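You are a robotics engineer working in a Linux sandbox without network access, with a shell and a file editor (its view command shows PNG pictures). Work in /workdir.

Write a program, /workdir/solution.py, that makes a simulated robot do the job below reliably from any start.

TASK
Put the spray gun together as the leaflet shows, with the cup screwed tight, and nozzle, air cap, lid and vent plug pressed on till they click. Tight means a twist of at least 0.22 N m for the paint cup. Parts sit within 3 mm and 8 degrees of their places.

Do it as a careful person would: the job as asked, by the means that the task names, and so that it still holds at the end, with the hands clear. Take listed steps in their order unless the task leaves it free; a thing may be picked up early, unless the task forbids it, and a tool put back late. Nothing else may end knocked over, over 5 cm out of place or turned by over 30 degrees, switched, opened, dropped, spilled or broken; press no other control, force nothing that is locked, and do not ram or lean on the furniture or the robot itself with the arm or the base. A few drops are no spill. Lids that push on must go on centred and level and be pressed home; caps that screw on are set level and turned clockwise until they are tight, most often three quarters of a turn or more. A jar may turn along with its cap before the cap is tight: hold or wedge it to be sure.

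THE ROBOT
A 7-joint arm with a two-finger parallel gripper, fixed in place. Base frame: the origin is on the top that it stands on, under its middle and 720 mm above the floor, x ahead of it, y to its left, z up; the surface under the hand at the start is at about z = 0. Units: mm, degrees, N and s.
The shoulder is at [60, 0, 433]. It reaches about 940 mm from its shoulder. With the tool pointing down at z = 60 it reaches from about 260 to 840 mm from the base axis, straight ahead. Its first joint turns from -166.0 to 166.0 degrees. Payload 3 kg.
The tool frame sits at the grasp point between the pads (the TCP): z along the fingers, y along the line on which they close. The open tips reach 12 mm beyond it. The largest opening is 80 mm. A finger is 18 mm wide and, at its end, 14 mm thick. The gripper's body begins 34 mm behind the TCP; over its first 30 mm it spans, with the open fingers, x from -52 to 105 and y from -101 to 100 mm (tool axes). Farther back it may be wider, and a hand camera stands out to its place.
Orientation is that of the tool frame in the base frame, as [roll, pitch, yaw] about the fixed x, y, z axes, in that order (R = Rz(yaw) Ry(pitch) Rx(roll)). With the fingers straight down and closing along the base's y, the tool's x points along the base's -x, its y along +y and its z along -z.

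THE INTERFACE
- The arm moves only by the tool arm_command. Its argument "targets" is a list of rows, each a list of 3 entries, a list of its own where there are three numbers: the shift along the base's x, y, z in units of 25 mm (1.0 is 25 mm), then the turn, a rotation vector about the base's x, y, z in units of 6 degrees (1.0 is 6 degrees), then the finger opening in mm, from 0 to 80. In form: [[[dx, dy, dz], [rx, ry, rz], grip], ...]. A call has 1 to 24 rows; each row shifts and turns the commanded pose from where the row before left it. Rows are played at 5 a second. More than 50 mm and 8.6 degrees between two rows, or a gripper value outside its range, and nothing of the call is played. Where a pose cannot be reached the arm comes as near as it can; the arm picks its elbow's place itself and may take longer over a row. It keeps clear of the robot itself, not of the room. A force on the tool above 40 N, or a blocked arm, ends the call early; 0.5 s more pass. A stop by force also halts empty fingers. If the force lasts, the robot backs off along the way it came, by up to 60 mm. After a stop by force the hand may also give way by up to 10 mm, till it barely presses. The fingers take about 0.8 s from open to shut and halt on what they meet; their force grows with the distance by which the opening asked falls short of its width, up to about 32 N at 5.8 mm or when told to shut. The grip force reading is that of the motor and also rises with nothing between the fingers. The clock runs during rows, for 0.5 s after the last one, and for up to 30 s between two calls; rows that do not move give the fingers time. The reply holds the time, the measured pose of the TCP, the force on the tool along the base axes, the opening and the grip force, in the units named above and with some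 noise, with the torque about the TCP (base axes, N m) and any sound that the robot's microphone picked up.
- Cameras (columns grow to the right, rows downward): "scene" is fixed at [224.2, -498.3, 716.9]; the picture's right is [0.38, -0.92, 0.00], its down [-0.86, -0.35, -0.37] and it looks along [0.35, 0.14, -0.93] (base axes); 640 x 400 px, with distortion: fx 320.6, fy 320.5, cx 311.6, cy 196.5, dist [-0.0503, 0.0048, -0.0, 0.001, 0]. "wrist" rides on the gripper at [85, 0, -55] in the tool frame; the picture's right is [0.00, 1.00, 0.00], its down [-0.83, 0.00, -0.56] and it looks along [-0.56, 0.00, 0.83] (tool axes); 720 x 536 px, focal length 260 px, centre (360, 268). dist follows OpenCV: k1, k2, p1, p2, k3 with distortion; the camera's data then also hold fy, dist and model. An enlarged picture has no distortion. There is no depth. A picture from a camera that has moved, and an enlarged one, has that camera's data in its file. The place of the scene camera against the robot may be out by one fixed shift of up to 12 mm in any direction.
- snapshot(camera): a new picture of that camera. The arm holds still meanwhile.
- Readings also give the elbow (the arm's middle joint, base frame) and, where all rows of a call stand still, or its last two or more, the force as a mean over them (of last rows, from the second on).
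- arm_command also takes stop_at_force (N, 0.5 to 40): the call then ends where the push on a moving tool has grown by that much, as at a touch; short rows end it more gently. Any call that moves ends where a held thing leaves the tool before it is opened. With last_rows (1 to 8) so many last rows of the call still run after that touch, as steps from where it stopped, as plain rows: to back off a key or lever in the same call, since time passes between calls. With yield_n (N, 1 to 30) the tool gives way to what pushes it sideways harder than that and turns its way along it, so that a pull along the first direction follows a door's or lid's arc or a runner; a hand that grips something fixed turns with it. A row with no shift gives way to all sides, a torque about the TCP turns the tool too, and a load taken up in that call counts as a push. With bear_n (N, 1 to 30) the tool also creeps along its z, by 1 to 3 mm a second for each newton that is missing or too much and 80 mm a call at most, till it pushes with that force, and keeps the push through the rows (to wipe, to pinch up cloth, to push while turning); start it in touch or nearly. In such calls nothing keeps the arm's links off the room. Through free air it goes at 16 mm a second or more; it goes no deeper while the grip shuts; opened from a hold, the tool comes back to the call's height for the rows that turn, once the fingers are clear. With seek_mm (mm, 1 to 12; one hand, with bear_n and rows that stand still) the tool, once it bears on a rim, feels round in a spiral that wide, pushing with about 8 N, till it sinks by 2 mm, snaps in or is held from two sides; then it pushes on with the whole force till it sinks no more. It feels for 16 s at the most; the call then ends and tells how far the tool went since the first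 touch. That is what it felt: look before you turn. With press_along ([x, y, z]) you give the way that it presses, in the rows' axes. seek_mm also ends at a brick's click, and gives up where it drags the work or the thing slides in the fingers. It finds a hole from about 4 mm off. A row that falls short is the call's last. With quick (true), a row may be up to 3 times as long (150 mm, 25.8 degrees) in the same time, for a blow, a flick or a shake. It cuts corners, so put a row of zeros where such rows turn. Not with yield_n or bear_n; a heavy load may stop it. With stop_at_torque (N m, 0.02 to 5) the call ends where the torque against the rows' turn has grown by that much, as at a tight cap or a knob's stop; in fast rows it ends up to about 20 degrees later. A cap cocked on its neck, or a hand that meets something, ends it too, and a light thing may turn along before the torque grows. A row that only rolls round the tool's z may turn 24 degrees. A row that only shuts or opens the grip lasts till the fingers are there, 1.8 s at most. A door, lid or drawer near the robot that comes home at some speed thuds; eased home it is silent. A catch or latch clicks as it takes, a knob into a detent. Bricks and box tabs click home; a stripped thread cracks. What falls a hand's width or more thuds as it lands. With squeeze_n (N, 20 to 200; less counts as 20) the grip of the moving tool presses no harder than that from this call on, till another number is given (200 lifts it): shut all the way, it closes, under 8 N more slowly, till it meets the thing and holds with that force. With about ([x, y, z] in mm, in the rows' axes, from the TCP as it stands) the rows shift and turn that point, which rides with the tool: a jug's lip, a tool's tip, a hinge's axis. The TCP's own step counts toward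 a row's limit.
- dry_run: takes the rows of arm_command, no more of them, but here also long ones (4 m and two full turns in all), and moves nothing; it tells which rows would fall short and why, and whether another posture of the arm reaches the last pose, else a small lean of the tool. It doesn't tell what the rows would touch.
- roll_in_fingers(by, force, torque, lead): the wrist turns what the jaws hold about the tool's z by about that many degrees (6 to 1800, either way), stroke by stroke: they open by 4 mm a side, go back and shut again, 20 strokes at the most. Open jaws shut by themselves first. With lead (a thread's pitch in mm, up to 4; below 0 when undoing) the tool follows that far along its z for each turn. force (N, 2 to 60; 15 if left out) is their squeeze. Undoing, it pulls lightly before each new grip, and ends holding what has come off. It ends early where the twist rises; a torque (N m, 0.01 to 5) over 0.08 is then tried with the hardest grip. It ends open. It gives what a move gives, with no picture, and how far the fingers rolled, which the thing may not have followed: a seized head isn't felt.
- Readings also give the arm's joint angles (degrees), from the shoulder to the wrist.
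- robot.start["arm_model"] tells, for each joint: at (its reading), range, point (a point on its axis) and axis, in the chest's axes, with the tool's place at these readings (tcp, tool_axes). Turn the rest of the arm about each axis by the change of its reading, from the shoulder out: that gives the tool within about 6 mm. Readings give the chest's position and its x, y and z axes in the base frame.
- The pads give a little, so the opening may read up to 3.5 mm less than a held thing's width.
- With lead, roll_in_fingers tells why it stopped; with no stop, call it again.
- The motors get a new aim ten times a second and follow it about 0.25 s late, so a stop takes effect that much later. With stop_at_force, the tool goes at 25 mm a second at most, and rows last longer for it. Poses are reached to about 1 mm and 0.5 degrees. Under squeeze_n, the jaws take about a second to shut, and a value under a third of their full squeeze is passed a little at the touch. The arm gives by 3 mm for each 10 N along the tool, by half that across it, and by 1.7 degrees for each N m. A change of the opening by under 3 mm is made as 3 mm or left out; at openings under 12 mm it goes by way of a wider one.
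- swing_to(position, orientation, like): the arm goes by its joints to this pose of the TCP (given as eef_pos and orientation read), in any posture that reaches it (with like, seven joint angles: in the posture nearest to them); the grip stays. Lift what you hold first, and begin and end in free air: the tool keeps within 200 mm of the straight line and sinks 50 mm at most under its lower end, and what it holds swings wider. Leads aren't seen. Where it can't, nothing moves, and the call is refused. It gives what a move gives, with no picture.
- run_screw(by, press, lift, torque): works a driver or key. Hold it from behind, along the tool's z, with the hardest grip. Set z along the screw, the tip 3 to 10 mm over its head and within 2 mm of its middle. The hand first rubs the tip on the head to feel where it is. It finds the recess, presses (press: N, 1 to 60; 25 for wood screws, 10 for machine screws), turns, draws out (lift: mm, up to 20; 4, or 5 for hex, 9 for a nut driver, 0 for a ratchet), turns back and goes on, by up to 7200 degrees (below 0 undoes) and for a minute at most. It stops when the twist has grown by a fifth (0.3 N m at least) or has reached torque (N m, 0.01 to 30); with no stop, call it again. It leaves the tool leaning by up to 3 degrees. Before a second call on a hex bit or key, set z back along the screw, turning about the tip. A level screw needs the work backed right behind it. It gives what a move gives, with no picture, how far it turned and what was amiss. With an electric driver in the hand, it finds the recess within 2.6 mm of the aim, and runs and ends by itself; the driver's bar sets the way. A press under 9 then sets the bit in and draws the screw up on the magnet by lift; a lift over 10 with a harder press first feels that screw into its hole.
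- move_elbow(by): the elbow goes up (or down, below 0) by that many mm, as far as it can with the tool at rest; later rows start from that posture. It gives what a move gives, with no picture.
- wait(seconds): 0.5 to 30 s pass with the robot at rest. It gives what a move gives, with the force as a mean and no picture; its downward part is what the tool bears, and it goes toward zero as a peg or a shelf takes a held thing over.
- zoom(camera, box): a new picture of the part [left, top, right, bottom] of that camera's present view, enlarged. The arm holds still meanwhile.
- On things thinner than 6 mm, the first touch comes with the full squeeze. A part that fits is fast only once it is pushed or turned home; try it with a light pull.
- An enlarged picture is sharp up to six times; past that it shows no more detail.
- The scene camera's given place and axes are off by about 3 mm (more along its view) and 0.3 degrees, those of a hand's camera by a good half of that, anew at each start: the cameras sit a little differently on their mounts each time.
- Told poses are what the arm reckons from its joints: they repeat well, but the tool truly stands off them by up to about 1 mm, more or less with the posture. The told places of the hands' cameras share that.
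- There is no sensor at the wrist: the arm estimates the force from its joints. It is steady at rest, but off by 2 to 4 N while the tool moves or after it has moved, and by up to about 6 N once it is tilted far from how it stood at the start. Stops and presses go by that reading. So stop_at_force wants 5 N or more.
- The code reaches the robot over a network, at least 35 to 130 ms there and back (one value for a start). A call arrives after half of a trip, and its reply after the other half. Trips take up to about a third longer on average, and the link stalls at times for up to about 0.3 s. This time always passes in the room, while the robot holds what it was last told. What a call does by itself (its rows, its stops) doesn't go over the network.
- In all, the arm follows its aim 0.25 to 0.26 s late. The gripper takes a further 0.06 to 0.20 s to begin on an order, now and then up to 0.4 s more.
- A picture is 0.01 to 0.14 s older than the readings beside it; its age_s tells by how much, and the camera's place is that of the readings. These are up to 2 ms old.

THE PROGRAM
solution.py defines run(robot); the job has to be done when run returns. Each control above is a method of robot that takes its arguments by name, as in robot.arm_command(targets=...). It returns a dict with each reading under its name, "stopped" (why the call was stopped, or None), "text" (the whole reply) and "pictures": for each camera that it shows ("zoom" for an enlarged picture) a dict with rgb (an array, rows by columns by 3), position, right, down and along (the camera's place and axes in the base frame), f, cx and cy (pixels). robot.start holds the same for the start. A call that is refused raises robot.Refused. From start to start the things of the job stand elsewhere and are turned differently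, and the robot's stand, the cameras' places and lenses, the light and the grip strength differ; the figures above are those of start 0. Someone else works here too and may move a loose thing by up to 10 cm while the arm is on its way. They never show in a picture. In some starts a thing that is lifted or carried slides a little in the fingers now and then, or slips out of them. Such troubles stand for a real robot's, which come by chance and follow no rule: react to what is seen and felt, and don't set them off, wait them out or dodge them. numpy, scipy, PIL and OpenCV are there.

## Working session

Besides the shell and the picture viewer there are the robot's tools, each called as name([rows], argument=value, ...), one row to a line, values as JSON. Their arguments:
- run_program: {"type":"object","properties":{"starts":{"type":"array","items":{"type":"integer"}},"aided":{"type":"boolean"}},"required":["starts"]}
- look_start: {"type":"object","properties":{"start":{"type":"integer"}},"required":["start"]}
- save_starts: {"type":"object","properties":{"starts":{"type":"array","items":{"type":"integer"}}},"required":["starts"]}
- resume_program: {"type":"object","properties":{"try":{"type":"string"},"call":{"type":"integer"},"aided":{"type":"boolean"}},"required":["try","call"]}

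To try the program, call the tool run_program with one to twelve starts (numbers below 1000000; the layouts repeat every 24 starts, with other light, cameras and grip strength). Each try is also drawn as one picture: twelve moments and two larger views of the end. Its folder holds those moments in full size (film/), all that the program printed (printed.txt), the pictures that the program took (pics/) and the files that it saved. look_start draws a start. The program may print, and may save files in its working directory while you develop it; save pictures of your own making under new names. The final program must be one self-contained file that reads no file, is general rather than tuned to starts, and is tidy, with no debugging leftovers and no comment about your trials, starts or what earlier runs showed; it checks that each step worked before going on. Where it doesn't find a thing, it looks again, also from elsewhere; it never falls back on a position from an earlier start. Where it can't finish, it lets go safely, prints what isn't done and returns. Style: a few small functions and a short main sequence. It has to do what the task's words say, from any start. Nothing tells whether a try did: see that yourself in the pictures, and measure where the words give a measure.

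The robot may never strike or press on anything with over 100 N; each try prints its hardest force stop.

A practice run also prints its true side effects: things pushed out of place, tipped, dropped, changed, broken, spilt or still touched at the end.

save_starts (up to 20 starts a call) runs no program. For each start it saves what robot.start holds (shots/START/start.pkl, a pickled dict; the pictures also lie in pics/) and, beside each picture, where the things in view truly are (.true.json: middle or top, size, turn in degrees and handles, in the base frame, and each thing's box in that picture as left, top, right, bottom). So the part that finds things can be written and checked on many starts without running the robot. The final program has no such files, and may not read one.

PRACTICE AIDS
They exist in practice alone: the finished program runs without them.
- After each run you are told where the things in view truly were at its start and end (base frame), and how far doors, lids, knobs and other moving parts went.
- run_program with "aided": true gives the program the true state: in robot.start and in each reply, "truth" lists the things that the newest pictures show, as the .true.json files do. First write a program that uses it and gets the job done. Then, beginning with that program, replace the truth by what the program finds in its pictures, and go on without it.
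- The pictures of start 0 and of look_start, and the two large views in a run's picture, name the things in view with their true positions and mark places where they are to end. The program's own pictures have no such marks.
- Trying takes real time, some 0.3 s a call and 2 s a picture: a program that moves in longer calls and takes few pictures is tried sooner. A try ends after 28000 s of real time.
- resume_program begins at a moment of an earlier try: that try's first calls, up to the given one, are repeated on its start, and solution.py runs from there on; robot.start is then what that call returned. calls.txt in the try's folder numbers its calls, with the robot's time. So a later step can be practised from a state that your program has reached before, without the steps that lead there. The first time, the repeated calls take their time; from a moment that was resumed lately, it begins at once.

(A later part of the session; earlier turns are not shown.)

```bash
cd /workdir && cat src/35_picture.py src/36_shapes.py src/37_models.py src/38_bench.py src/39_parts.py
```

```text
# ---------------------------------------------------------------- pictures

TABLE_COLOUR = np.array([192.0, 176.0, 136.0])


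def hand_blocks(tool, opening):
    """The parts of the hand that its camera sees."""
    blocks = [box(tool, (-22, -105, -100), (22, 105, -33))]
    for side in (BASE, spin(Z, 180)):
        finger = tool @ side @ shift((0, opening / 2, 0))
        blocks += [box(finger, (-9.4, -0.3, -7.6), (9.4, 15.5, 12.4)),
                   box(finger @ shift((0, 9, -7)) @ spin(X, 25), (-11.5, -1, -40), (11.5, 11, 4))]
    return blocks


class Picture:
    """A picture without distortion, and the camera that took it."""

    def __init__(self, shot):
        self.rgb, self.f, self.centre = np.ascontiguousarray(shot["rgb"]), shot["f"], np.array([shot["cx"], shot["cy"]])
        self.pose = frame(shot["position"], shot["along"], np.array(shot["right"]))
        self.tool, self.opening, self.table_colour = None, 0.0, TABLE_COLOUR
        if "dist" in shot:
            lens = np.array([[self.f, 0, shot["cx"]], [0, self.f, shot["cy"]], [0, 0, 1]])
            self.rgb = cv2.undistort(self.rgb, lens, np.array(shot["dist"], float))

    @property
    def eye(self):
        return self.pose[:3, 3]

    def project(self, points):
        seen = local(self.pose, points)
        return self.f * seen[..., :2] / np.maximum(seen[..., 2:], 1.0) + self.centre

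    def rays(self, pixels):
        flat = (np.asarray(pixels, float) - self.centre) / self.f
        return unit(np.concatenate([flat, np.ones_like(flat[..., :1])], -1) @ self.pose[:3, :3].T)

    def at_height(self, pixels, z):
        rays = self.rays(pixels)
        return self.eye + rays * (z - self.eye[2]) / np.minimum(rays[..., 2:], -1e-3)

    @cached_property
    def smooth(self):
        return cv2.GaussianBlur(16 * np.sqrt(self.rgb.astype(np.float32) + 4), (0, 0), 1.0)

    def likeness(self, shades, shrink=1.0):
        """How well each pixel obeys the rules of one of the shades, from -1 to 1."""
        small = cv2.resize(cv2.GaussianBlur(self.rgb, (0, 0), 0.7), None, fx=1 / shrink, fy=1 / shrink, interpolation=cv2.INTER_AREA)
        red, green, blue = np.moveaxis(np.log((small + 8.0) / (self.table_colour + 8.0)), 2, 0)
        tones = np.dstack([red - green, blue - green, green, np.ones_like(green)])
        return np.max([(tones @ np.transpose(rules)).min(2) for rules in shades], 0).clip(-1, 1).astype(np.float32)

    def seen_from(self, pose):
        """The same picture, with its camera given in the frame of this pose."""
        other = copy(self)
        other.pose, other.tool = inverse(pose) @ self.pose, inverse(pose) @ self.tool
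        return other

    def hidden(self, points, covers=()):
        """Which points lie behind the robot's own hand or behind one of the blocks."""
        hidden = np.zeros(len(points), bool)
        if self.tool is not None:
            covers = list(covers) + hand_blocks(self.tool, self.opening)
        for block in covers:
            start, ends = local(block.pose, self.eye), local(block.pose, points)
            with np.errstate(divide="ignore", invalid="ignore"):
                times = (np.array([-block.half, block.half])[:, None] - start) / (ends - start)
            enter, leave = times.min(0).max(1), times.max(0).min(1)
            hidden |= (enter < leave) & (leave > 0) & (enter < 1)
        return hidden

    def holds(self, pixels, border=2):
        return ((pixels > border) & (pixels < np.array(self.rgb.shape[1::-1]) - 1 - border)).all(-1)


# ---------------------------------------------------------------- shapes, and fitting them to pictures

class Lathe:
    """A solid of revolution about the z axis of its pose, given by the (radius, height) corners of its outline."""

    CELL = 0.1

    def __init__(self, outline, pose=BASE):
        self.outline, self.pose = np.array(outline, float), pose
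        self.low = self.outline[:, 1].min() - 1
        corners = (self.outline - [0, self.low]) / self.CELL
        self.section = np.zeros(corners.max(0).astype(int)[::-1] + 10, np.uint8)
        cv2.fillPoly(self.section, [corners.round().astype(np.int32)], 1)
        self.section = cv2.erode(self.section, np.ones((5, 5), np.uint8)) > 0

    def contains(self, points):
        p = local(self.pose, points)
        rows = np.clip((p[..., 2] - self.low) / self.CELL, 0, self.section.shape[0] - 1).astype(int)
        columns = np.minimum(np.hypot(p[..., 0], p[..., 1]) / self.CELL, self.section.shape[1] - 1).astype(int)
        return self.section[rows, columns]

    def surface(self, spacing):
        """Points all over it."""
        rings = np.vstack([np.linspace(a, b, int(norm(b - a) / spacing) + 2) for a, b in zip(self.outline, self.outline[1:])])
        angles = [np.linspace(0, 2 * np.pi, int(2 * np.pi * radius / spacing) + 2) for radius, _ in rings]
        return carry(self.pose, np.vstack([np.column_stack([radius * np.cos(a), radius * np.sin(a), 0 * a + height])
                                           for (radius, height), a in zip(rings, angles)]))

    def edges(self, eye):
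        """Points on the circles at the corners and on the limbs seen from the eye, and their tangents."""
        x, y, z = local(self.pose, eye)
        points, tangents = [], []
        for radius, height in self.outline[self.outline[:, 0] > 0]:
            angles = np.linspace(0, 2 * np.pi, 12 + 4 * int(radius / 1.3), endpoint=False)
            points.append(np.column_stack([radius * np.cos(angles), radius * np.sin(angles), 0 * angles + height]))
            tangents.append(np.column_stack([-np.sin(angles), np.cos(angles), 0 * angles]))
        for (r0, h0), (r1, h1) in zip(self.outline, self.outline[1:]):
            cosine = (r0 + (r1 - r0) * (z - h0) / (h1 - h0)) / np.hypot(x, y) if h1 - h0 > 1.7 else 1
            if abs(cosine) < 1:
                for angle in np.arctan2(y, x) + np.array([-1, 1]) * np.arccos(cosine):
                    ends = np.array([[r * np.cos(angle), r * np.sin(angle), h] for r, h in ((r0, h0), (r1, h1))])
                    points.append(np.linspace(*ends, int((h1 - h0) / 1.3) + 2)[1:-1])
                    tangents.append(np.tile(unit(ends[1] - ends[0]), (len(points[-1]), 1)))
        return carry(self.pose, np.vstack(points)), np.vstack(tangents) @ self.pose[:3, :3].T


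class Shape:
    """A rigid thing: lathes and straight edges that can be seen, and blocks that only hide them."""

    def __init__(self, lathes=(), lines=(), blocks=()):
        self.lathes, self.lines, self.blocks = lathes, np.array(lines, float), blocks
        self.middle = carry(lathes[0].pose, Z * lathes[0].outline[:, 1].mean()) if lathes else self.lines.mean((0, 1))

    def contains(self, points):
        inside = np.zeros(points.shape[:-1], bool)
        for lathe in self.lathes:
            inside |= lathe.contains(points)
        for block in self.blocks:
            inside |= block_distance(block, points.reshape(-1, 3)).reshape(inside.shape) < 0
        return inside

    def edges(self, eye):
        """The points and tangents of the edges that the eye can see."""
        found = [lathe.edges(eye) for lathe in self.lathes]
        found += [(np.linspace(a, b, 10), np.tile(unit(b - a), (10, 1))) for a, b in self.lines]
        points, tangents = (np.vstack(column) for column in zip(*found))
        sight = points[:, None] + unit(eye - points)[:, None] * np.cumsum(np.linspace(0.3, 3.0, 60))[:, None]
        seen = ~self.contains(sight).any(1)
        return points[seen], tangents[seen]


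def edge_evidence(picture, shape, pose, reach, covers):
    """Look across each visible edge of the shape for steps in colour, up to reach mm away.

    Gives how each edge point moves across its edge with the pose, and the offsets (mm) and strengths of the steps.
    """
    points, tangents = shape.edges(local(pose, picture.eye))
    points, tangents = carry(pose, points), tangents @ pose[:3, :3].T
    pixels = picture.project(points)
    run = picture.project(points + 0.1 * tangents) - pixels
    scale = picture.f / norm(points - picture.eye)
    keep = picture.holds(pixels, 4) & (norm(run) > 0.03 * scale) & ~picture.hidden(points, covers)
    points, pixels, run, scale = points[keep], pixels[keep], unit(run[keep]), scale[keep]
    if not len(points):
        return np.zeros((0, 6)), np.zeros((0, 3)), np.zeros((0, 3)), scale
    across = run[:, ::-1] * [1, -1]
    half = int(reach * scale.mean()) + 4
    spots = (pixels[:, None, None] + np.arange(-half, half + 1)[:, None, None] * across[:, None, None]
             + np.linspace(-1, 1, 5)[:, None] * np.clip(0.4 * scale, 1, 3)[:, None, None, None] * run[:, None, None])
    spots = spots.reshape(len(points), -1, 2).astype(np.float32)
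    colours = cv2.remap(picture.smooth, spots, None, cv2.INTER_LINEAR, borderMode=cv2.BORDER_REPLICATE)
    colours = colours.reshape(len(points), -1, 5, 3).mean(2)
    steps = norm(colours[:, 2:] - colours[:, :-2])
    before, here, after = steps[:, :-2], steps[:, 1:-1], steps[:, 2:]
    peaks = np.where((here > before) & (here >= after), here, 0)
    offsets = np.arange(2 - half, half - 1) + 0.5 * (after - before) / np.maximum(2 * here - before - after, 1e-6)
    best = np.argsort(-peaks, axis=1)[:, :3]
    offsets, peaks = np.take_along_axis(offsets, best, 1), np.take_along_axis(peaks, best, 1)
    slopes = np.column_stack([((picture.project(points + 0.1 * axis) - pixels) * across).sum(1) for axis in (X, Y, Z)])
    slopes /= 0.1 * scale[:, None]
    slopes = np.hstack([slopes, np.radians(np.cross(points - pose[:3, 3], slopes))])
    return slopes, offsets / scale[:, None], peaks ** 2 / (peaks ** 2 + 8.0 ** 2), scale


def fit(shape, guess, pictures, slack, reach=3.0, covers=(), size_doubt=0.03):
    """The pose near the guess at which the shape's edges lie on those in the pictures, and the share that do.

    slack is how far the guess may be off: along the base's x, y, z in mm, then about them in degrees. In each
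    picture the shape may seem larger or smaller by size_doubt, so that its size says little about its distance.
    """
    sights = np.array([carry(guess, shape.middle) - picture.eye for picture in pictures]) * size_doubt
    prior = np.diag(1 / np.square(np.concatenate([slack, np.ones(len(pictures))])))
    pose, sizes, share = guess, np.zeros(len(pictures)), 0.0
    for width in reach * np.array([1, 0.6, 0.35, 0.2, 0.1]):
        evidence = [edge_evidence(picture, shape, shift(size * sight) @ pose, max(1.5 * width, 0.8), covers)
                    for picture, size, sight in zip(pictures, sizes, sights)]
        slopes, offsets, strengths, scales = (np.concatenate(column) for column in zip(*evidence))
        if len(slopes) < 12:
            return pose, 0.0
        own_picture = np.repeat(np.eye(len(pictures)), [len(found[0]) for found in evidence], axis=0)
        slopes = np.hstack([slopes, own_picture * (slopes[:, :3] @ sights.T)])
        sigma = np.maximum(0.5 * width, np.hypot(0.12, 0.6 / scales))[:, None]
        gone, step = np.concatenate([*difference(guess, pose), sizes]), np.zeros(len(prior))
        for _ in range(5):
            votes = strengths * np.exp(-0.5 * ((offsets - (slopes @ step)[:, None]) / sigma) ** 2)
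            weights = votes / (votes.sum(1, keepdims=True) + 0.15) / sigma ** 2 / 10
            step = np.linalg.solve(slopes.T * weights.sum(1) @ slopes + prior,
                                   slopes.T @ (weights * offsets).sum(1) - prior @ gone)
        pose, sizes = moved(pose, step[:3], step[3:6]), sizes + step[6:]
        misses = (offsets - (slopes @ step)[:, None]) / np.hypot(0.25, 0.8 / scales)[:, None]
        share = (strengths * np.exp(-0.5 * misses ** 2)).max(1).mean()
    return pose, share


# ---------------------------------------------------------------- the gun and the finger pads

# The gun's frame: origin on the table under the inlet, x along the barrel to the nose, z up.
BARREL = frame((0, 0, 125), X, Y)
GUN = Shape(
    [Lathe([(0, -97.5), (6.9, -97.5), (7.9, -96.5), (7.9, -77.5), (10.8, -77.5), (11.8, -76.5), (11.8, 30.7),
            (17.3, 30.7), (17.3, 37.5), (13.45, 37.5), (13.45, 44.9), (12.45, 45.9), (6.3, 45.9), (5.25, 44.9),
            (5.25, 37.8), (0, 37.8)], BARREL),
     Lathe([(0, 125), (13.75, 125), (13.75, 146.3), (9.4, 146.3), (9.4, 158.6), (7.9, 160.1), (6.1, 160.1),
            (6.1, 140), (0, 140)])],
    blocks=[rod(BASE, (23.5, 0, 125), (29.5, 0, 125), 21.5), rod(BASE, (-47, 0, 125), (-47, -26, 125), 7.5),
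            box(BASE, (-92, -3.5, 150), (-58, 3.5, 162)), box(BASE, (-68, -3.5, 135), (-58, 3.5, 162)),
            box(BASE, (-72, -11, 60), (-42, 11, 118))])

# The edges of one dark finger pad that the hand camera sees, with y from the pad's face.
PAD_EDGES = np.array([[(8.77, 1.2, 9.3), (8.77, 7.5, 9.3)], [(8.77, 1, -5.64), (8.77, 7.5, -5.64)],
                      [(-8.77, 0.7, -5.64), (-8.77, 7, -5.64)], [(8.77, 9.29, 8), (8.77, 9.29, -4)],
                      [(7, 8.17, -5.64), (-6, 8.17, -5.64)], [(-8.77, -0.05, -4.5), (-8.77, -0.05, 0)]])


def mount_from_pads(picture):
    """The true place of the camera on the tool, from a picture of the two pads, and how well they fit."""
    pad = PAD_EDGES + [0, picture.opening / 2, 0]
    tool, picture.tool = picture.tool, None
    seen, share = fit(Shape(lines=np.vstack([pad, pad * [1, -1, 1]])), tool, [picture], (3, 3, 3, 0.17, 0.17, 0.17), 7, size_doubt=0)
    picture.tool = tool
    return inverse(seen) @ picture.pose, share


# ---------------------------------------------------------------- the bench round the gun

def gun_blocks(gun):
    blocks = [rod(gun @ BARREL, (0, 0, start), (0, 0, end), radius) for start, end, radius in
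              ((-98, 30, 12), (23.5, 30, 21.5), (30, 37.5, 17.4), (37.5, 46, 13.5))]
    return blocks + [
        rod(gun, (0, 0, 125), (0, 0, 146.3), 14), rod(gun, (0, 0, 146), (0, 0, 160), 9.5),
        rod(gun, (-47, 0, 125), (-47, -26, 125), 8), box(gun, (-94, -4, 135), (-57, 4, 163)),
        box(gun @ shift((-56, 0, 120)) @ spin(Y, 14), (-14, -11, -92), (14, 11, 0)),
        box(gun, (-38, -5, 50), (-17, 5, 115)), box(gun, (-96, -19, 0), (-60, 16, 34))]


def fixture_blocks(gun):
    """The gun's foot plate, the jig with its peg and the tray with its rails."""
    blocks = [box(gun, (-123, -40, 0), (37, 40, 5)), box(gun, (-350, -80, 0), (-190, 40, 18)),
              rod(gun, (-270, -55, 18), (-270, -55, 26), 12.5), rod(gun, (-270, -55, 26), (-270, -55, 35), 8),
              box(gun, (175, -55, 0), (325, 15, 18))]
    blocks += [rod(gun, (x, y, 5), (x, y, 9), 6) for x in (-111, 26) for y in (-30, 30)]
    return blocks + [box(gun, (200, -31, 18), (230, -9, 21)), box(gun, (270, -35, 18), (310, -5, 21))]


class Bench:
    """The gun and the fixed things round it."""

    def __init__(self, room, gun):
        self.gun = gun = frame(gun[:3, 3] * [1, 1, 0], Z, gun[:3, 0])
        self.fixtures = fixture_blocks(gun)
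        room.things.update(gun=gun_blocks(gun), fixtures=self.fixtures, wall=[box(gun, (-2000, 435, 0), (2000, 900, 2000))])

    def on_table(self, points):
        p = local(self.gun, points)
        return (np.abs(p[..., 0] - 10) < 670) & (p[..., 1] > -395) & (p[..., 1] < 430)

    def height_under(self, point):
        """The height of the table, or of the fixture on it, at a point."""
        tops = [block.pose[2, 3] + block.half[2] for block in self.fixtures
                if block_distance(block, [(point[0], point[1], block.pose[2, 3])])[0] < 0]
        return max(tops, default=0.0) + 0.5


def leaflet_blocks(foot):
    return [box(foot @ spin(X, -27), (-216, -5, -5), (216, 25, 303)), box(foot, (-216, 120, 0), (216, 205, 255)),
            box(foot, (-216, 60, 0), (216, 130, 125))]


# ---------------------------------------------------------------- the parts

Grasp = namedtuple("Grasp", "cost held")
PAD_MIDDLE, PAD_HALF = 3.2 * Z, 8.8


class Part:
    """A part of the gun. Its frame has the origin at the end that goes on first, and z back along its axis.

    band is the (from, to, radius) stretch where the fingers hold it, and lean the best angle between the fingers
    and the way it goes on. seat is its place in the gun's frame. It meets the gun at depth from there, and slides
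    freely till it is proud of the seat by so much.
    """

    def __init__(self, name, outline, band, lean, seat, depth, proud=0.0, horns=()):
        self.name, self.band, self.lean, self.seat, self.depth, self.proud = name, band, lean, seat, depth, proud
        self.width = 2 * band[2]
        self.shape = Shape([Lathe(outline)] + [Lathe([(0, 26), (3, 26), (3, 34), (0, 35)], shift(at)) for at in horns])
        self.outline = np.array(outline, float)
        self.length, self.radius = 35.0 if horns else self.outline[:, 1].max(), self.outline[:, 0].max()
        self.rolls = (0, 180) if horns else range(0, 360, 15)
        self.slices = [(26, 35, 16.5)] * bool(horns)
        for a, b in zip(self.outline, self.outline[1:]):
            steps = np.linspace(a, b, int(abs(b[0] - a[0]) / 4) + 2)
            self.slices += [(p[1], q[1], max(p[0], q[0])) for p, q in zip(steps, steps[1:]) if q[1] > p[1]]

    def middle(self, pose):
        return carry(pose, (0, 0, self.length / 2))

    def corners(self, pose, margin=0.0):
        sides = [-self.radius - margin, self.radius + margin]
        return carry(pose, grid(sides, sides, [-margin, self.length + margin]))

    def blocks(self, pose):
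        return [rod(pose, (0, 0, low), (0, 0, high), radius) for low, high, radius in self.slices]

    @cached_property
    def skin(self):
        """Points round its outside."""
        rings = {(h, radius) for low, high, radius in self.slices for h in np.linspace(low, high, int((high - low) / 12) + 2)}
        return np.array([radius * heading(angle) + h * Z for h, radius in rings for angle in range(0, 360, 15)])

    def balls(self, pose):
        return np.column_stack([carry(pose, self.skin[::2]), np.zeros(len(self.skin) // 2)])

    @cached_property
    def rests(self):
        """Its poses at rest on a level surface through the origin, with its middle on the z axis."""
        rows, columns = np.nonzero(self.shape.lathes[0].section)
        weight = np.array([0, np.average(rows, weights=columns) * Lathe.CELL + self.shape.lathes[0].low])
        corners = np.array([(side * radius, h) for radius, h in self.outline for side in (-1, 1)]
                           + [(side * 16, 35) for side in (-1, 1) if len(self.rolls) == 2])
        hull, poses = ConvexHull(corners), []
        for ends, (*down, offset) in zip(corners[hull.simplices], hull.equations):
            along = (ends - weight) @ unit(ends[1] - ends[0])
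            if down[0] > -1e-6 and along[1] - along[0] > 4 and along[0] < 1.5 and along[1] > -1.5:
                axis = np.array([down[0], 0, -down[1]])
                pose = frame(-offset * Z - axis * [1, 0, 0] * self.length / 2, axis, Y)
                if all(angle_between(axis, other[:3, 2]) > 5 for other in poses):
                    poses.append(pose)
        return poses

    @cached_property
    def grasps(self):
        """For each lean of the fingers, the ways to hold it, the best first. The fingers close along its x."""
        low, high, radius = self.band
        half, found = (high - low) / 2, {}
        offsets = grid(np.arange(-half - 7, half + 7, max(0.75, half / 8)), np.arange(-9, 9.1, 1.0))
        for lean in np.arange(-135, 136, 7.5):
            aside, _, ahead = spin(Y, lean)[:3, :3].T
            middles = offsets @ [ahead, aside]
            band = middles[:, None] + np.linspace(-half, half, 90)[:, None] * ahead
            touching = np.abs(band).max(2) < PAD_HALF - 0.4
            touch = touching.mean(1) * 2 * half / min(2 * half, 14)
            off_middle = norm((band * touching[..., None]).sum(1)) / np.maximum(touching.sum(1), 1)
            costs = 5 * np.maximum(0, 1 - touch) + (off_middle / 7) ** 2 + (offsets[:, 0] / max(half, 20)) ** 2 / 3
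            found[lean] = [Grasp(costs[k], frame(PAD_MIDDLE + middles[k] + (low + half) * ahead, -ahead, Y))
                           for k in np.argsort(costs) if touch[k] > 0.5]
        return found


def upright(height):
    return shift((0, 0, height))


NOZZLE = Part("nozzle", [(0, 0), (4, 0), (5, 1), (5, 7.8), (9.35, 7.8), (9.35, 18.65), (6.9, 18.65), (2.05, 21.2),
                         (1.75, 25.75), (0, 25.75)], (8, 18.6, 9.4), -90, BARREL @ upright(38.1), 8, 3)
CAP = Part("air cap", [(13.6, 22), (13.6, 1), (14.6, 0), (17.2, 0), (17.2, 22.05), (16.9, 26.1), (2.8, 26.1), (2.8, 22)],
           (1, 25, 17.2), -90, BARREL @ upright(38), 26, horns=[(13, 0, 0), (-13, 0, 0)])
STRAINER = Part("strainer", [(0, 0), (5.7, 0), (5.7, 11.5), (8.5, 11.5), (8.5, 13.3), (5.45, 13.3), (5.45, 37.5), (0, 37.5)],
                (14, 37.5, 5.5), 0, upright(149.2), 11.5)
SEAL = Part("seal", [(9.9, 4.5), (9.9, 0), (14.5, 0), (14.5, 4.5), (9.9, 4.5)], (0, 4.5, 14.5), 0, upright(146.5), 41, 1)
CUP = Part("cup", [(10.9, 20), (10.9, 0), (14.6, 0), (14.6, 20.2), (25.1, 32.9), (25.1, 81.9), (22.8, 81.9), (22.8, 34)],
           (34, 81, 25.1), 60, upright(151), 36, 4)
SIEVE = Part("sieve", [(0, 0), (16.5, 0), (21, 18), (24.8, 18), (24.8, 20), (19.45, 20), (14.75, 2.2), (4.5, 2.2),
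                       (4.5, 31.8), (0, 31.8)], (20.5, 31.8, 4.5), 0, upright(215), 18)
LID = Part("lid", [(25.3, 8), (25.3, 0), (28.4, 0), (28.4, 10), (8.5, 31.2), (8.5, 36.1), (4.9, 36.1), (3.9, 35.1), (3.9, 28)],
           (0, 10, 28.4), 0, upright(226), 22)
PLUG = Part("vent plug", [(0, 0), (2.6, 0), (3.55, 1), (3.55, 8), (7.85, 8), (7.85, 19.8), (0, 19.8)], (8, 19.8, 7.9),
            45, upright(254), 8, 3)
PARTS = [NOZZLE, CAP, STRAINER, SEAL, CUP, SIEVE, LID, PLUG]
```

```bash
cd /workdir && cat src/40_arm.py src/45_finding.py src/50_planning.py
```

```text
# ---------------------------------------------------------------- the arm

MOUNT = frame((85, 0, -55), (-0.5623, 0, 0.8269), Y)
LENS = (259.6, 360.0, 268.0)
PICTURE_SIZE = np.array([720, 536])


def tool_for_view(target, look, up, distance):
    """The tool pose at which the hand camera sees the target in the part of its picture that the hand leaves free."""
    camera = frame(target - unit(look) * distance, look, np.cross(up, look)) @ spin(X, -10)
    return camera @ inverse(MOUNT)


class Arm:
    """Moves the robot and keeps its latest readings."""

    def __init__(self, robot, room):
        self.robot, self.room = robot, room
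        self.opening = 80.0
        self.load = np.zeros((0, 4))
        self.heard = ""
        self.read(robot.start)
        self.aim = self.pose
        self.told_mount = inverse(self.pose) @ Picture(robot.start["pictures"]["wrist"]).pose
        self.mount = self.told_mount

    def read(self, reply):
        self.pose = shift(reply["eef_pos"])
        self.pose[:3, :3] = Rotation.from_euler("xyz", reply["orientation"], degrees=True).as_matrix()
        self.posture = np.radians(reply["joint angles"])
        self.width = reply["gripper_width"]
        self.force = np.array(reply["ft_force"], float)
        self.torque = np.array(reply["wrist_torque"], float)
        return reply

    def call(self, control, **arguments):
        try:
            reply = getattr(self.robot, control)(**arguments)
        except self.robot.Refused as refusal:
            raise Trouble(f"{control} was refused: {refusal}") from None
        self.heard += "".join(line for line in reply.get("text", "").splitlines() if line.startswith("heard"))
        return self.read(reply) if "eef_pos" in reply else reply

    def balls(self):
        return np.vstack([hand_balls(self.width), self.load])

    def play(self, rows, **options):
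        """Play rows of any number; gives the reason if they were stopped."""
        for first in range(0, len(rows), 24):
            stopped = self.call("arm_command", targets=rows[first:first + 24], **options)["stopped"]
            if stopped:
                self.aim = self.pose
                return stopped
        return None

    def line(self, pose, step=25.0, turn=7.0, **options):
        """Move the arm's aim straight to a pose, by at most step mm and turn degrees a row."""
        move, rotation = difference(self.aim, pose)
        count = int(max(norm(move) / step, norm(rotation) / turn)) + 1
        self.aim = pose
        return self.play([[(move / count / 25).tolist(), (rotation / count / 6).tolist(), self.opening]] * count, **options)

    def settle(self, pose):
        """Bring the tool exactly to a pose close by, in free air."""
        for _ in range(4):
            move, rotation = difference(self.pose, pose)
            if norm(move) < 0.3 and norm(rotation) < 0.4:
                break
            self.line(moved(self.aim, 0.7 * move, 0.7 * rotation), step=2.0, turn=2.0)

    def rest(self, count=1, **options):
        return self.play([[[0, 0, 0], [0, 0, 0], self.opening]] * count, **options)

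    def grip(self, opening, **options):
        self.opening = float(opening)
        self.rest(1, **options)

    def travel(self, pose, posture):
        """Swing to a tool pose, in this posture, round all obstacles."""
        path = self.room.route(self.posture, posture, self.balls())
        if path is None:
            raise Trouble("no free path")
        for leg in [leg for a, b in zip(path, path[1:]) for leg in gentle_legs(a, b)]:
            axes, origins = link_frames(leg[None])
            reply = self.call("swing_to", position=origins[6][0].tolist(), like=np.degrees(leg).tolist(),
                              orientation=Rotation.from_matrix(axes[6][0]).as_euler("xyz", degrees=True).tolist())
            self.aim = self.pose
            if reply["stopped"]:
                raise Trouble("a swing was stopped: " + reply["stopped"])
        if norm(self.pose[:3, 3] - pose[:3, 3]) > 5:
            raise Trouble("a swing fell short")

    def choose(self, options, balls=None, effort=40):
        """Of (cost, poses) options, the index and the first posture of the cheapest that the arm can follow."""
        balls = self.balls() if balls is None else balls
        found = []
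        for index in np.argsort([cost for cost, _ in options]):
            cost, poses = options[index]
            if found and (cost > min(found)[0] or len(found) >= effort):
                break
            postures, costs = self.room.postures_along(poses, balls)
            if len(postures):
                costs = cost + costs + 0.1 * norm(postures - self.posture)
                found.append((costs.min(), index, postures[np.argmin(costs)]))
        return sorted(found)

    def go_to_best(self, options):
        """Travel to the first pose of the best option that works; gives that option's index."""
        problem = Trouble("out of reach")
        for _, index, posture in self.choose(options)[:4]:
            try:
                self.travel(options[index][1][0], posture)
                return index
            except Trouble as trouble:
                problem = trouble
        raise problem

    def picture(self, points=None):
        """A picture of the hand camera, enlarged so that it just holds the points."""
        if points is None:
            picture = Picture(self.call("snapshot", camera="wrist")["pictures"]["wrist"])
        else:
            seen = local(self.pose @ self.mount, points)
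            pixels = np.clip(LENS[0] * seen[:, :2] / np.maximum(seen[:, 2:], 20) + LENS[1:], 0, PICTURE_SIZE)
            size = PICTURE_SIZE * np.clip(((np.ptp(pixels, axis=0) + 12) / PICTURE_SIZE).max(), 1 / 6, 1)
            corner = np.clip((pixels.min(0) + pixels.max(0) - size) / 2, 0, PICTURE_SIZE - size)
            area = np.concatenate([corner, corner + size]).round().astype(int).tolist()
            picture = Picture(self.call("zoom", camera="wrist", box=area)["pictures"]["zoom"])
        picture.tool = picture.pose @ inverse(self.told_mount)
        picture.pose = picture.tool @ self.mount
        picture.opening = self.width
        return picture


# ---------------------------------------------------------------- finding things in pictures

# The shades of each thing. A shade obeys rules that weigh (redness, blueness, lightness, 1) against the table.
COLOURS = {
    "gun": [[(-3, 3, 0, -2.2), (0, 6, 0, -2.2)]],
    "leaflet": [[(0, 16, -2.5, -1.2), (0, 0, 4, 3.6)]],
    "nozzle": [[(0, -8, 1.8, -3.0), (-16, -8, 0, -0.2), (7, 1.8, 0, 1.0)]],
    "air cap": [[(4, 2, 0, -3.2)]],
    "strainer": [[(0, -6, 0, -2.4), (-9, -3, 0, -0.6), (6, 0, 0, 1.2)]],
    "seal": [[(-8, 0, 0, -1.6), (3.3, -10, 0, 0.6)]],
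    "cup": [[(0, 18, -3.5, -1.3), (0, 0, 3, 2.7), (6, 0, 0, 2.0)]],
    "sieve": [[(10, 5, 0, -1.6), (-4, 0, 0, 6.0)], [(0, -12, 3.5, -2.8), (12, 2.5, 0, -0.8)]],
    "lid": [[(0, 9, -2, -1.6), (0, 0, -4, -2.2), (5, 0, 0, 1.7), (-5, 0, 0, 2.2)]],
    "vent plug": [[(-8, 0, 0, -2.0), (-3.3, 10, 0, -0.4), (0, -8, 0, 3.6)]]}
Sighting = namedtuple("Sighting", "score pose share", defaults=[0.0])


def match_outline(likeness, pixels):
    """Slide the area that the pixels fill over a likeness map; gives the best agreement and the shift to it."""
    rim, slide = 3, 12
    corner = pixels.min(0).round().astype(int) - rim
    spots = pixels.round().astype(int) - corner
    inside = np.zeros(spots.max(0)[::-1] + rim + 1, np.uint8)
    inside[spots[:, 1], spots[:, 0]] = 1
    inside = cv2.morphologyEx(inside, cv2.MORPH_CLOSE, np.ones((2, 2), np.uint8), anchor=(0, 0))
    around = cv2.dilate(inside, np.ones((2 * rim - 1, 2 * rim - 1), np.uint8)) - inside
    template = (0.55 * inside / inside.sum() - 0.45 * around / around.sum()).astype(np.float32)
    move = np.array([[1, 0, slide - corner[0]], [0, 1, slide - corner[1]]], float)
    window = cv2.warpAffine(likeness, move, np.array(inside.shape[::-1]) + 2 * slide)
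    _, best, _, where = cv2.minMaxLoc(cv2.matchTemplate(window, template, cv2.TM_CCORR))
    return best, np.array(where) - slide


def colour_matches(picture, name, cloud, size, poses, height_at, free, shrink):
    """Lay a thing in the given poses over the patches of its colour; for each patch, its best sightings.

    cloud is its coloured surface, size its rough radius; height_at gives the height of what it would rest on.
    """
    likeness = picture.likeness(COLOURS[name], shrink)
    likeness *= cv2.resize(free.astype(np.float32), likeness.shape[::-1], interpolation=cv2.INTER_AREA)
    patches = cv2.GaussianBlur(np.maximum(likeness, 0), (0, 0), 6)
    rows, columns = np.nonzero((patches == cv2.dilate(patches, np.ones((15, 15)))) & (patches > 0.07))
    found = []
    for k in np.argsort(-patches[rows, columns])[:7]:
        patch, matches = (np.array([columns[k], rows[k]]) + 0.5) * shrink - 0.5, []
        for pose in poses:
            points = carry(pose, cloud)
            middle = points.mean(0)
            offset = picture.at_height(patch, height_at(patch, middle[2]) + middle[2]) - middle
            if not 3 < picture.f * size / norm(offset + middle - picture.eye) / shrink < 40:
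                break
            score, slid = match_outline(likeness, (picture.project(points + offset) + 0.5) / shrink - 0.5)
            pixel = patch + slid * shrink
            offset = picture.at_height(pixel, height_at(pixel, middle[2]) + middle[2]) - middle
            matches.append(Sighting(score, shift(offset) @ pose))
        found.append(sorted(matches, key=lambda match: -match.score))
    return sorted((matches for matches in found if matches), key=lambda matches: -matches[0].score)


def pixel_grid(picture, step=4):
    columns, rows = np.meshgrid(*(np.arange(step / 2, size, step) for size in picture.rgb.shape[1::-1]))
    return np.dstack([columns, rows])


def gun_sightings(picture):
    """The places and headings at which the gun may stand in a picture, the likeliest first."""
    handle = carry(shift((-56, 0, 120)) @ spin(Y, 14), grid(np.arange(-13, 14, 2), (-10, 0, 10), np.arange(-90, 0, 2)))
    cloud = np.vstack([lathe.surface(2.0) for lathe in GUN.lathes] + [handle])
    cloud = cloud[(cloud[:, 0] > -78) & (cloud[:, 0] < 38) & (cloud[:, 2] < 147)]
    pixels = pixel_grid(picture)
    free = picture.rays(pixels)[..., 2] < -0.25
    shrink = max(1.0, picture.f / norm(picture.at_height(np.array(picture.rgb.shape[1::-1]) / 2, 110) - picture.eye) / 0.5)
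    poses = [spin(Z, angle) for angle in range(0, 360, 10)]
    return colour_matches(picture, "gun", cloud, 30, poses, lambda pixel, height: 0.0, free, shrink)


def alike(one, other):
    return (abs(one[2, 2] - other[2, 2]) < 0.01 and angle_between(one[:3, 0], other[:3, 0]) < 40)


def confirmed(matches, shape, picture, slack, reach, covers=()):
    """The sighting that does best when its colour match is joined by a fit of its edges."""
    tried = []
    for match in matches:
        if match.score > matches[0].score - 0.15 and len(tried) < 9 and not any(alike(match.pose, other.pose) for other in tried):
            tried.append(match)
    fitted = [(match.score, *fit(shape, match.pose, [picture], slack, reach, covers)) for match in tried]
    return max((Sighting((score + 2 * share) / 3, pose, share) for score, pose, share in fitted), key=lambda seen: seen.score)


def part_sightings(picture, part, bench, covers):
    """The poses in which a part may lie on the bench in a picture, the likeliest first."""
    pixels = pixel_grid(picture)
    points = picture.at_height(pixels, 35.0).reshape(-1, 3)
    free = (bench.on_table(points) & ~picture.hidden(points, covers)).reshape(pixels.shape[:2])
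    if not free.any():
        return []
    size = 0.75 * np.hypot(part.radius, part.length / 2)
    shrink = max(1.0, picture.f * size / np.median(norm(points[free.ravel()] - picture.eye)) / 11)
    cloud = part.shape.lathes[0].surface(size / 16)
    cloud = cloud[cloud[:, 2] < 22.1] if part is CAP else cloud
    poses = [spin(Z, angle) @ rest for rest in part.rests for angle in range(0, 360 if abs(rest[2, 2]) < 0.99 else 1, 15)]

    def height_at(pixel, middle):
        return next(z for z in (26, 18, 5, 0) if bench.height_under(picture.at_height(pixel, z + middle)) >= z)

    found = colour_matches(picture, part.name, cloud, size, poses, height_at, free, shrink)
    found = [confirmed(matches, part.shape, picture, (3, 3, 0.5, 2, 2, 8), 0.3 * size, covers)
             for matches in found[:3] if matches[0].score > 0.3]
    return sorted(found, key=lambda seen: -seen.score)


LEAFLET_SLOPE = spin(X, -27)
LEAFLET = Shape(lines=carry(LEAFLET_SLOPE, [[(-210, 0, 4), (0, 0, 4)], [(0, 0, 4), (210, 0, 4)], [(-210, 0, 5), (-210, 0, 290)],
                                            [(210, 0, 5), (210, 0, 290)], [(-210, 0, 297), (210, 0, 297)]]))


def find_leaflet(picture, gun):
    """The pose of the middle of the leaflet's foot, from its white edges against the table, and how well they match."""
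    pixels = pixel_grid(picture)
    free = ~picture.hidden(picture.at_height(pixels, 0.0).reshape(-1, 3)).reshape(pixels.shape[:2])
    likeness = picture.likeness(COLOURS["leaflet"]) * cv2.resize(free.astype(np.float32), picture.rgb.shape[1::-1])
    edge = np.vstack([grid(np.linspace(-200, 200, 24), [0], [4]), grid([-210, 210], [0], np.linspace(15, 150, 8))])
    inward = np.where(edge[:, 2:] < 5, Z, -np.sign(edge[:, :1]) * X)
    points = carry(LEAFLET_SLOPE, np.array([edge + 6 * inward, edge - 7 * inward]))
    spots = grid(np.arange(-200, 201, 6), np.arange(60, 330, 4), [0])
    best = Sighting(-1.0, gun)
    for angle in range(-24, 25, 2):
        placed = carry(gun, spots[:, None, None] + carry(spin(Z, angle), points))
        pixels = picture.project(placed).reshape(len(spots), -1, 2).astype(np.float32)
        inside, outside = np.split(cv2.remap(likeness, pixels, None, cv2.INTER_LINEAR), 2, axis=1)
        scores = (inside - outside).mean(1) / 2
        if scores.max() > best.score:
            best = Sighting(scores.max(), gun @ shift(spots[scores.argmax()]) @ spin(Z, angle))
    return best


# ---------------------------------------------------------------- choosing how to take and set a part

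BACK_OFF = 42.0
LIFT = 14.0
STAND_OFF = 35.0

# The poses in which a part may be let go, the direction from which it comes, and from how far it is guided.
Goal = namedtuple("Goal", "poses out depth is_seat")
Plan = namedtuple("Plan", "cost tool opening posture held")


def tilt_cost(pose):
    return (angle_between(pose[..., :3, 2], -Z) / 75) ** 2


def backed(tool, distance):
    return tool @ shift((0, 0, -distance))


def hovering(tool):
    return shift(LIFT * Z) @ backed(tool, BACK_OFF)


def least_gaps(room, ways, part, opening, width):
    """For each way (ways, poses, 4, 4), the least clearance of the fingers and of the hand's body along it."""
    fingers = np.vstack([hand_balls(opening)[len(HAND_BALLS):], hand_balls(width)[len(HAND_BALLS):]])
    return [room.tool_gap(ways.reshape(-1, 4, 4), balls, [part.name]).reshape(len(ways), -1).min(1)
            for balls in (fingers, HAND_BALLS)]


def seat_goal(part, seat):
    return Goal(np.array([seat @ upright(part.proud) @ spin(Z, roll) for roll in part.rolls]), seat[:3, 2], part.depth, True)


def table_goal(room, bench, part, rest):
    """The goal of laying a part in this pose at rest on the most open spot of the table."""
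    spots = carry(bench.gun, grid(np.arange(-420, 421, 20), np.arange(-280, 121, 20), [0]))
    space = gap_to(room.blocks(["table", part.name]), (spots + 30 * Z)[:, None], np.zeros(1), far=190.0)
    space -= np.maximum(0, np.abs(norm((spots - SHOULDER)[:, :2]) - 490) - 110)
    spot = spots[np.argmax(space)]
    poses = [shift(spot + Z) @ spin(Z, yaw) @ rest @ spin(Z, roll) for yaw in range(0, 360, 30) for roll in (0, 180)]
    return Goal(np.array(poses), Z, 0.0, False)


def ways_to_set(room, part, goal, held, least=0.2):
    """Options (cost, poses) for bringing a held part to its goal and taking the hand away."""
    tools = goal.poses @ inverse(held)
    out = [shift(goal.out * distance) @ tools for distance in np.linspace(goal.depth + STAND_OFF, 0, 5)]
    back = [backed(tools, distance) for distance in (12, 28, BACK_OFF)]
    fingers, body = least_gaps(room, np.stack(out + back, 1), part, part.width + 8, part.width)
    costs = tilt_cost(tools) + np.maximum(0, 1 - fingers / 2) + 2 * np.maximum(0, 1 - body / 10)
    return [(costs[k], [out[0][k], out[2][k], tools[k], back[-1][k]])
            for k in np.flatnonzero((fingers > least) & (body > least + 2))]


def ways_to_take(room, part, pose, gripped, grasps, for_seat):
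    """Of grasps that differ only by a shift, those that are free, as (cost, tool pose, opening).

    The part lies at pose, and the closing fingers bring it to the pose gripped.
    """
    helds = np.array([grasp.held for grasp in grasps])
    tools, skin = gripped @ inverse(helds), carry(pose, part.skin)
    tips = grid([-9, 9], [-part.width / 2 - 17, part.width / 2 + 17], [-7, 12], [1]).T
    good = (tools @ tips)[:, 2].min(1) > skin[:, 2].min() + 0.6
    if for_seat:
        good &= (inverse(helds) @ tips)[:, 2].min(1) > part.band[0] - part.proud
    picked = []
    for k in np.flatnonzero(good):
        if len(picked) < 14 and (norm(helds[picked, :3, 3] - helds[k, :3, 3]) > max(2, part.length / 12)).all():
            picked.append(k)
    picked = [k for k, gap in zip(picked, room.tool_gap(tools[picked], HAND_BALLS, [part.name])) if gap > 2]
    if not picked:
        return []
    tools, costs = tools[picked], np.array([grasps[k].cost for k in picked])
    between = local(tools[0], skin)
    width = max(part.width, 2 * np.abs(between[(np.abs(between[:, 0]) < 12) & (between[:, 2] < 13), 1]).max(initial=0))
    ways = np.stack([backed(tools, distance) for distance in (0, 5, 10, 16, 24, 33)] + [shift(LIFT * Z) @ tools, hovering(tools)], 1)
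    hand = hand_balls(width + 1.5)
    centres = np.einsum("nwij,kj->nwki", ways[:, :6, :3, :3], hand[:, :3]) + ways[:, :6, None, :3, 3]
    own = gap_to(part.blocks(pose), centres.reshape(len(tools), -1, 3), np.tile(hand[:, 3], 6), far=1.0)
    carried = np.array([room.tool_gap(way[-2:], part.balls(helds[k]), [part.name]).min() for k, way in zip(picked, ways)])
    found = []
    for opening, extra in ((min(80.0, width + 12), 0.0), (width + 5, 1.0)):
        fingers, body = least_gaps(room, ways, part, opening, part.width)
        beside = least_gaps(room, shift(3 * Z) @ ways[:, :4], part, opening, part.width)[0]
        total = (costs + extra + np.maximum(0, 1 - fingers / 1.5) + 3 * np.maximum(0, 1 - beside / 3.5)
                 + 3 * np.maximum(0, 1 - body / 12))
        free = (fingers > 0.5) & (body > 2) & (own > 0.5) & (carried > 0) & (width < 75)
        found += [(total[k], tools[k], opening) for k in np.flatnonzero(free)]
    return sorted(found, key=lambda way: way[0])


def within_reach(tool):
    wrist = local(tool, SHOULDER) + WRIST_TO_TCP[2] * Z
    return np.hypot(norm(wrist[:2]) + WRIST_TO_TCP[0], wrist[2]) < norm(UPPER_ARM) + norm(FOREARM) + 12


def attitudes(part, pose, loose):
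    """(cost, lean, gripped pose) for each way of setting the hand over a part, the likeliest first.

    With loose, the fingers may also come down askew or off centre, and turn or push the part as they shut.
    """
    standing = abs(pose[2, 2]) > 0.99
    level = pose if standing else frame(pose[:3, 3], pose[:3, 2], np.cross(Z, pose[:3, 2]))
    poses = [(0.0, level @ spin(Z, roll)) for roll in range(0, 360, 10 if standing else 5)]
    if loose:
        middle = carry(pose, Z * sum(part.band[:2]) / 2)
        askew = [(abs(skew) / 20, shift(middle) @ spin(Z, skew) @ shift(-middle) @ level @ spin(Z, roll))
                 for skew in range(-90, 91, 15) for roll in (0, 180)]
        poses += [(cost + abs(offset) / 6, turned @ shift(offset * X))
                  for cost, turned in (poses if standing else askew) for offset in (0, -15, 15, -28, 28) if cost or offset]
    found = []
    for lean, grasps in part.grasps.items():
        release = inverse(grasps[0].held)
        for cost, gripped in poses:
            tool = gripped @ release
            if tool[2, 2] < -0.2 and abs(tool[2, 1]) < 0.7 and within_reach(tool):
                found.append((cost + abs(lean - part.lean) / 40 + tilt_cost(tool) + 3 * abs(tool[2, 1]), lean, gripped))
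    return sorted(found, key=lambda attitude: attitude[0])


def plan_taking(arm, part, pose, goal, loose=False):
    """The best ways to take a part so that it can also be brought to the goal."""
    plans, setting, enough = [], {}, np.inf
    for base, lean, gripped in attitudes(part, pose, loose):
        if base > enough:
            break
        for cost, tool, opening in ways_to_take(arm.room, part, pose, gripped, part.grasps[lean], goal.is_seat)[:3]:
            reached = arm.choose([(base + cost, [hovering(tool), backed(tool, 20), tool])], hand_balls(80))
            if not reached:
                break
            held = inverse(tool) @ (pose if part is CAP and not loose else gripped)
            key = tuple(np.round(held[:3] * [10, 10, 10, 0.3]).ravel())
            if key not in setting:
                set_down = arm.choose(ways_to_set(arm.room, part, goal, held), hand_balls(part.width), effort=3)
                setting[key] = set_down[0][0] if set_down else np.inf
            if np.isfinite(setting[key]):
                plans.append(Plan(reached[0][0] + setting[key], tool, opening, reached[0][2], held))
                enough = min(enough, reached[0][0] - min(cost, 3.5) - 0.2)
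                break
    return sorted(plans, key=lambda plan: plan.cost)
```

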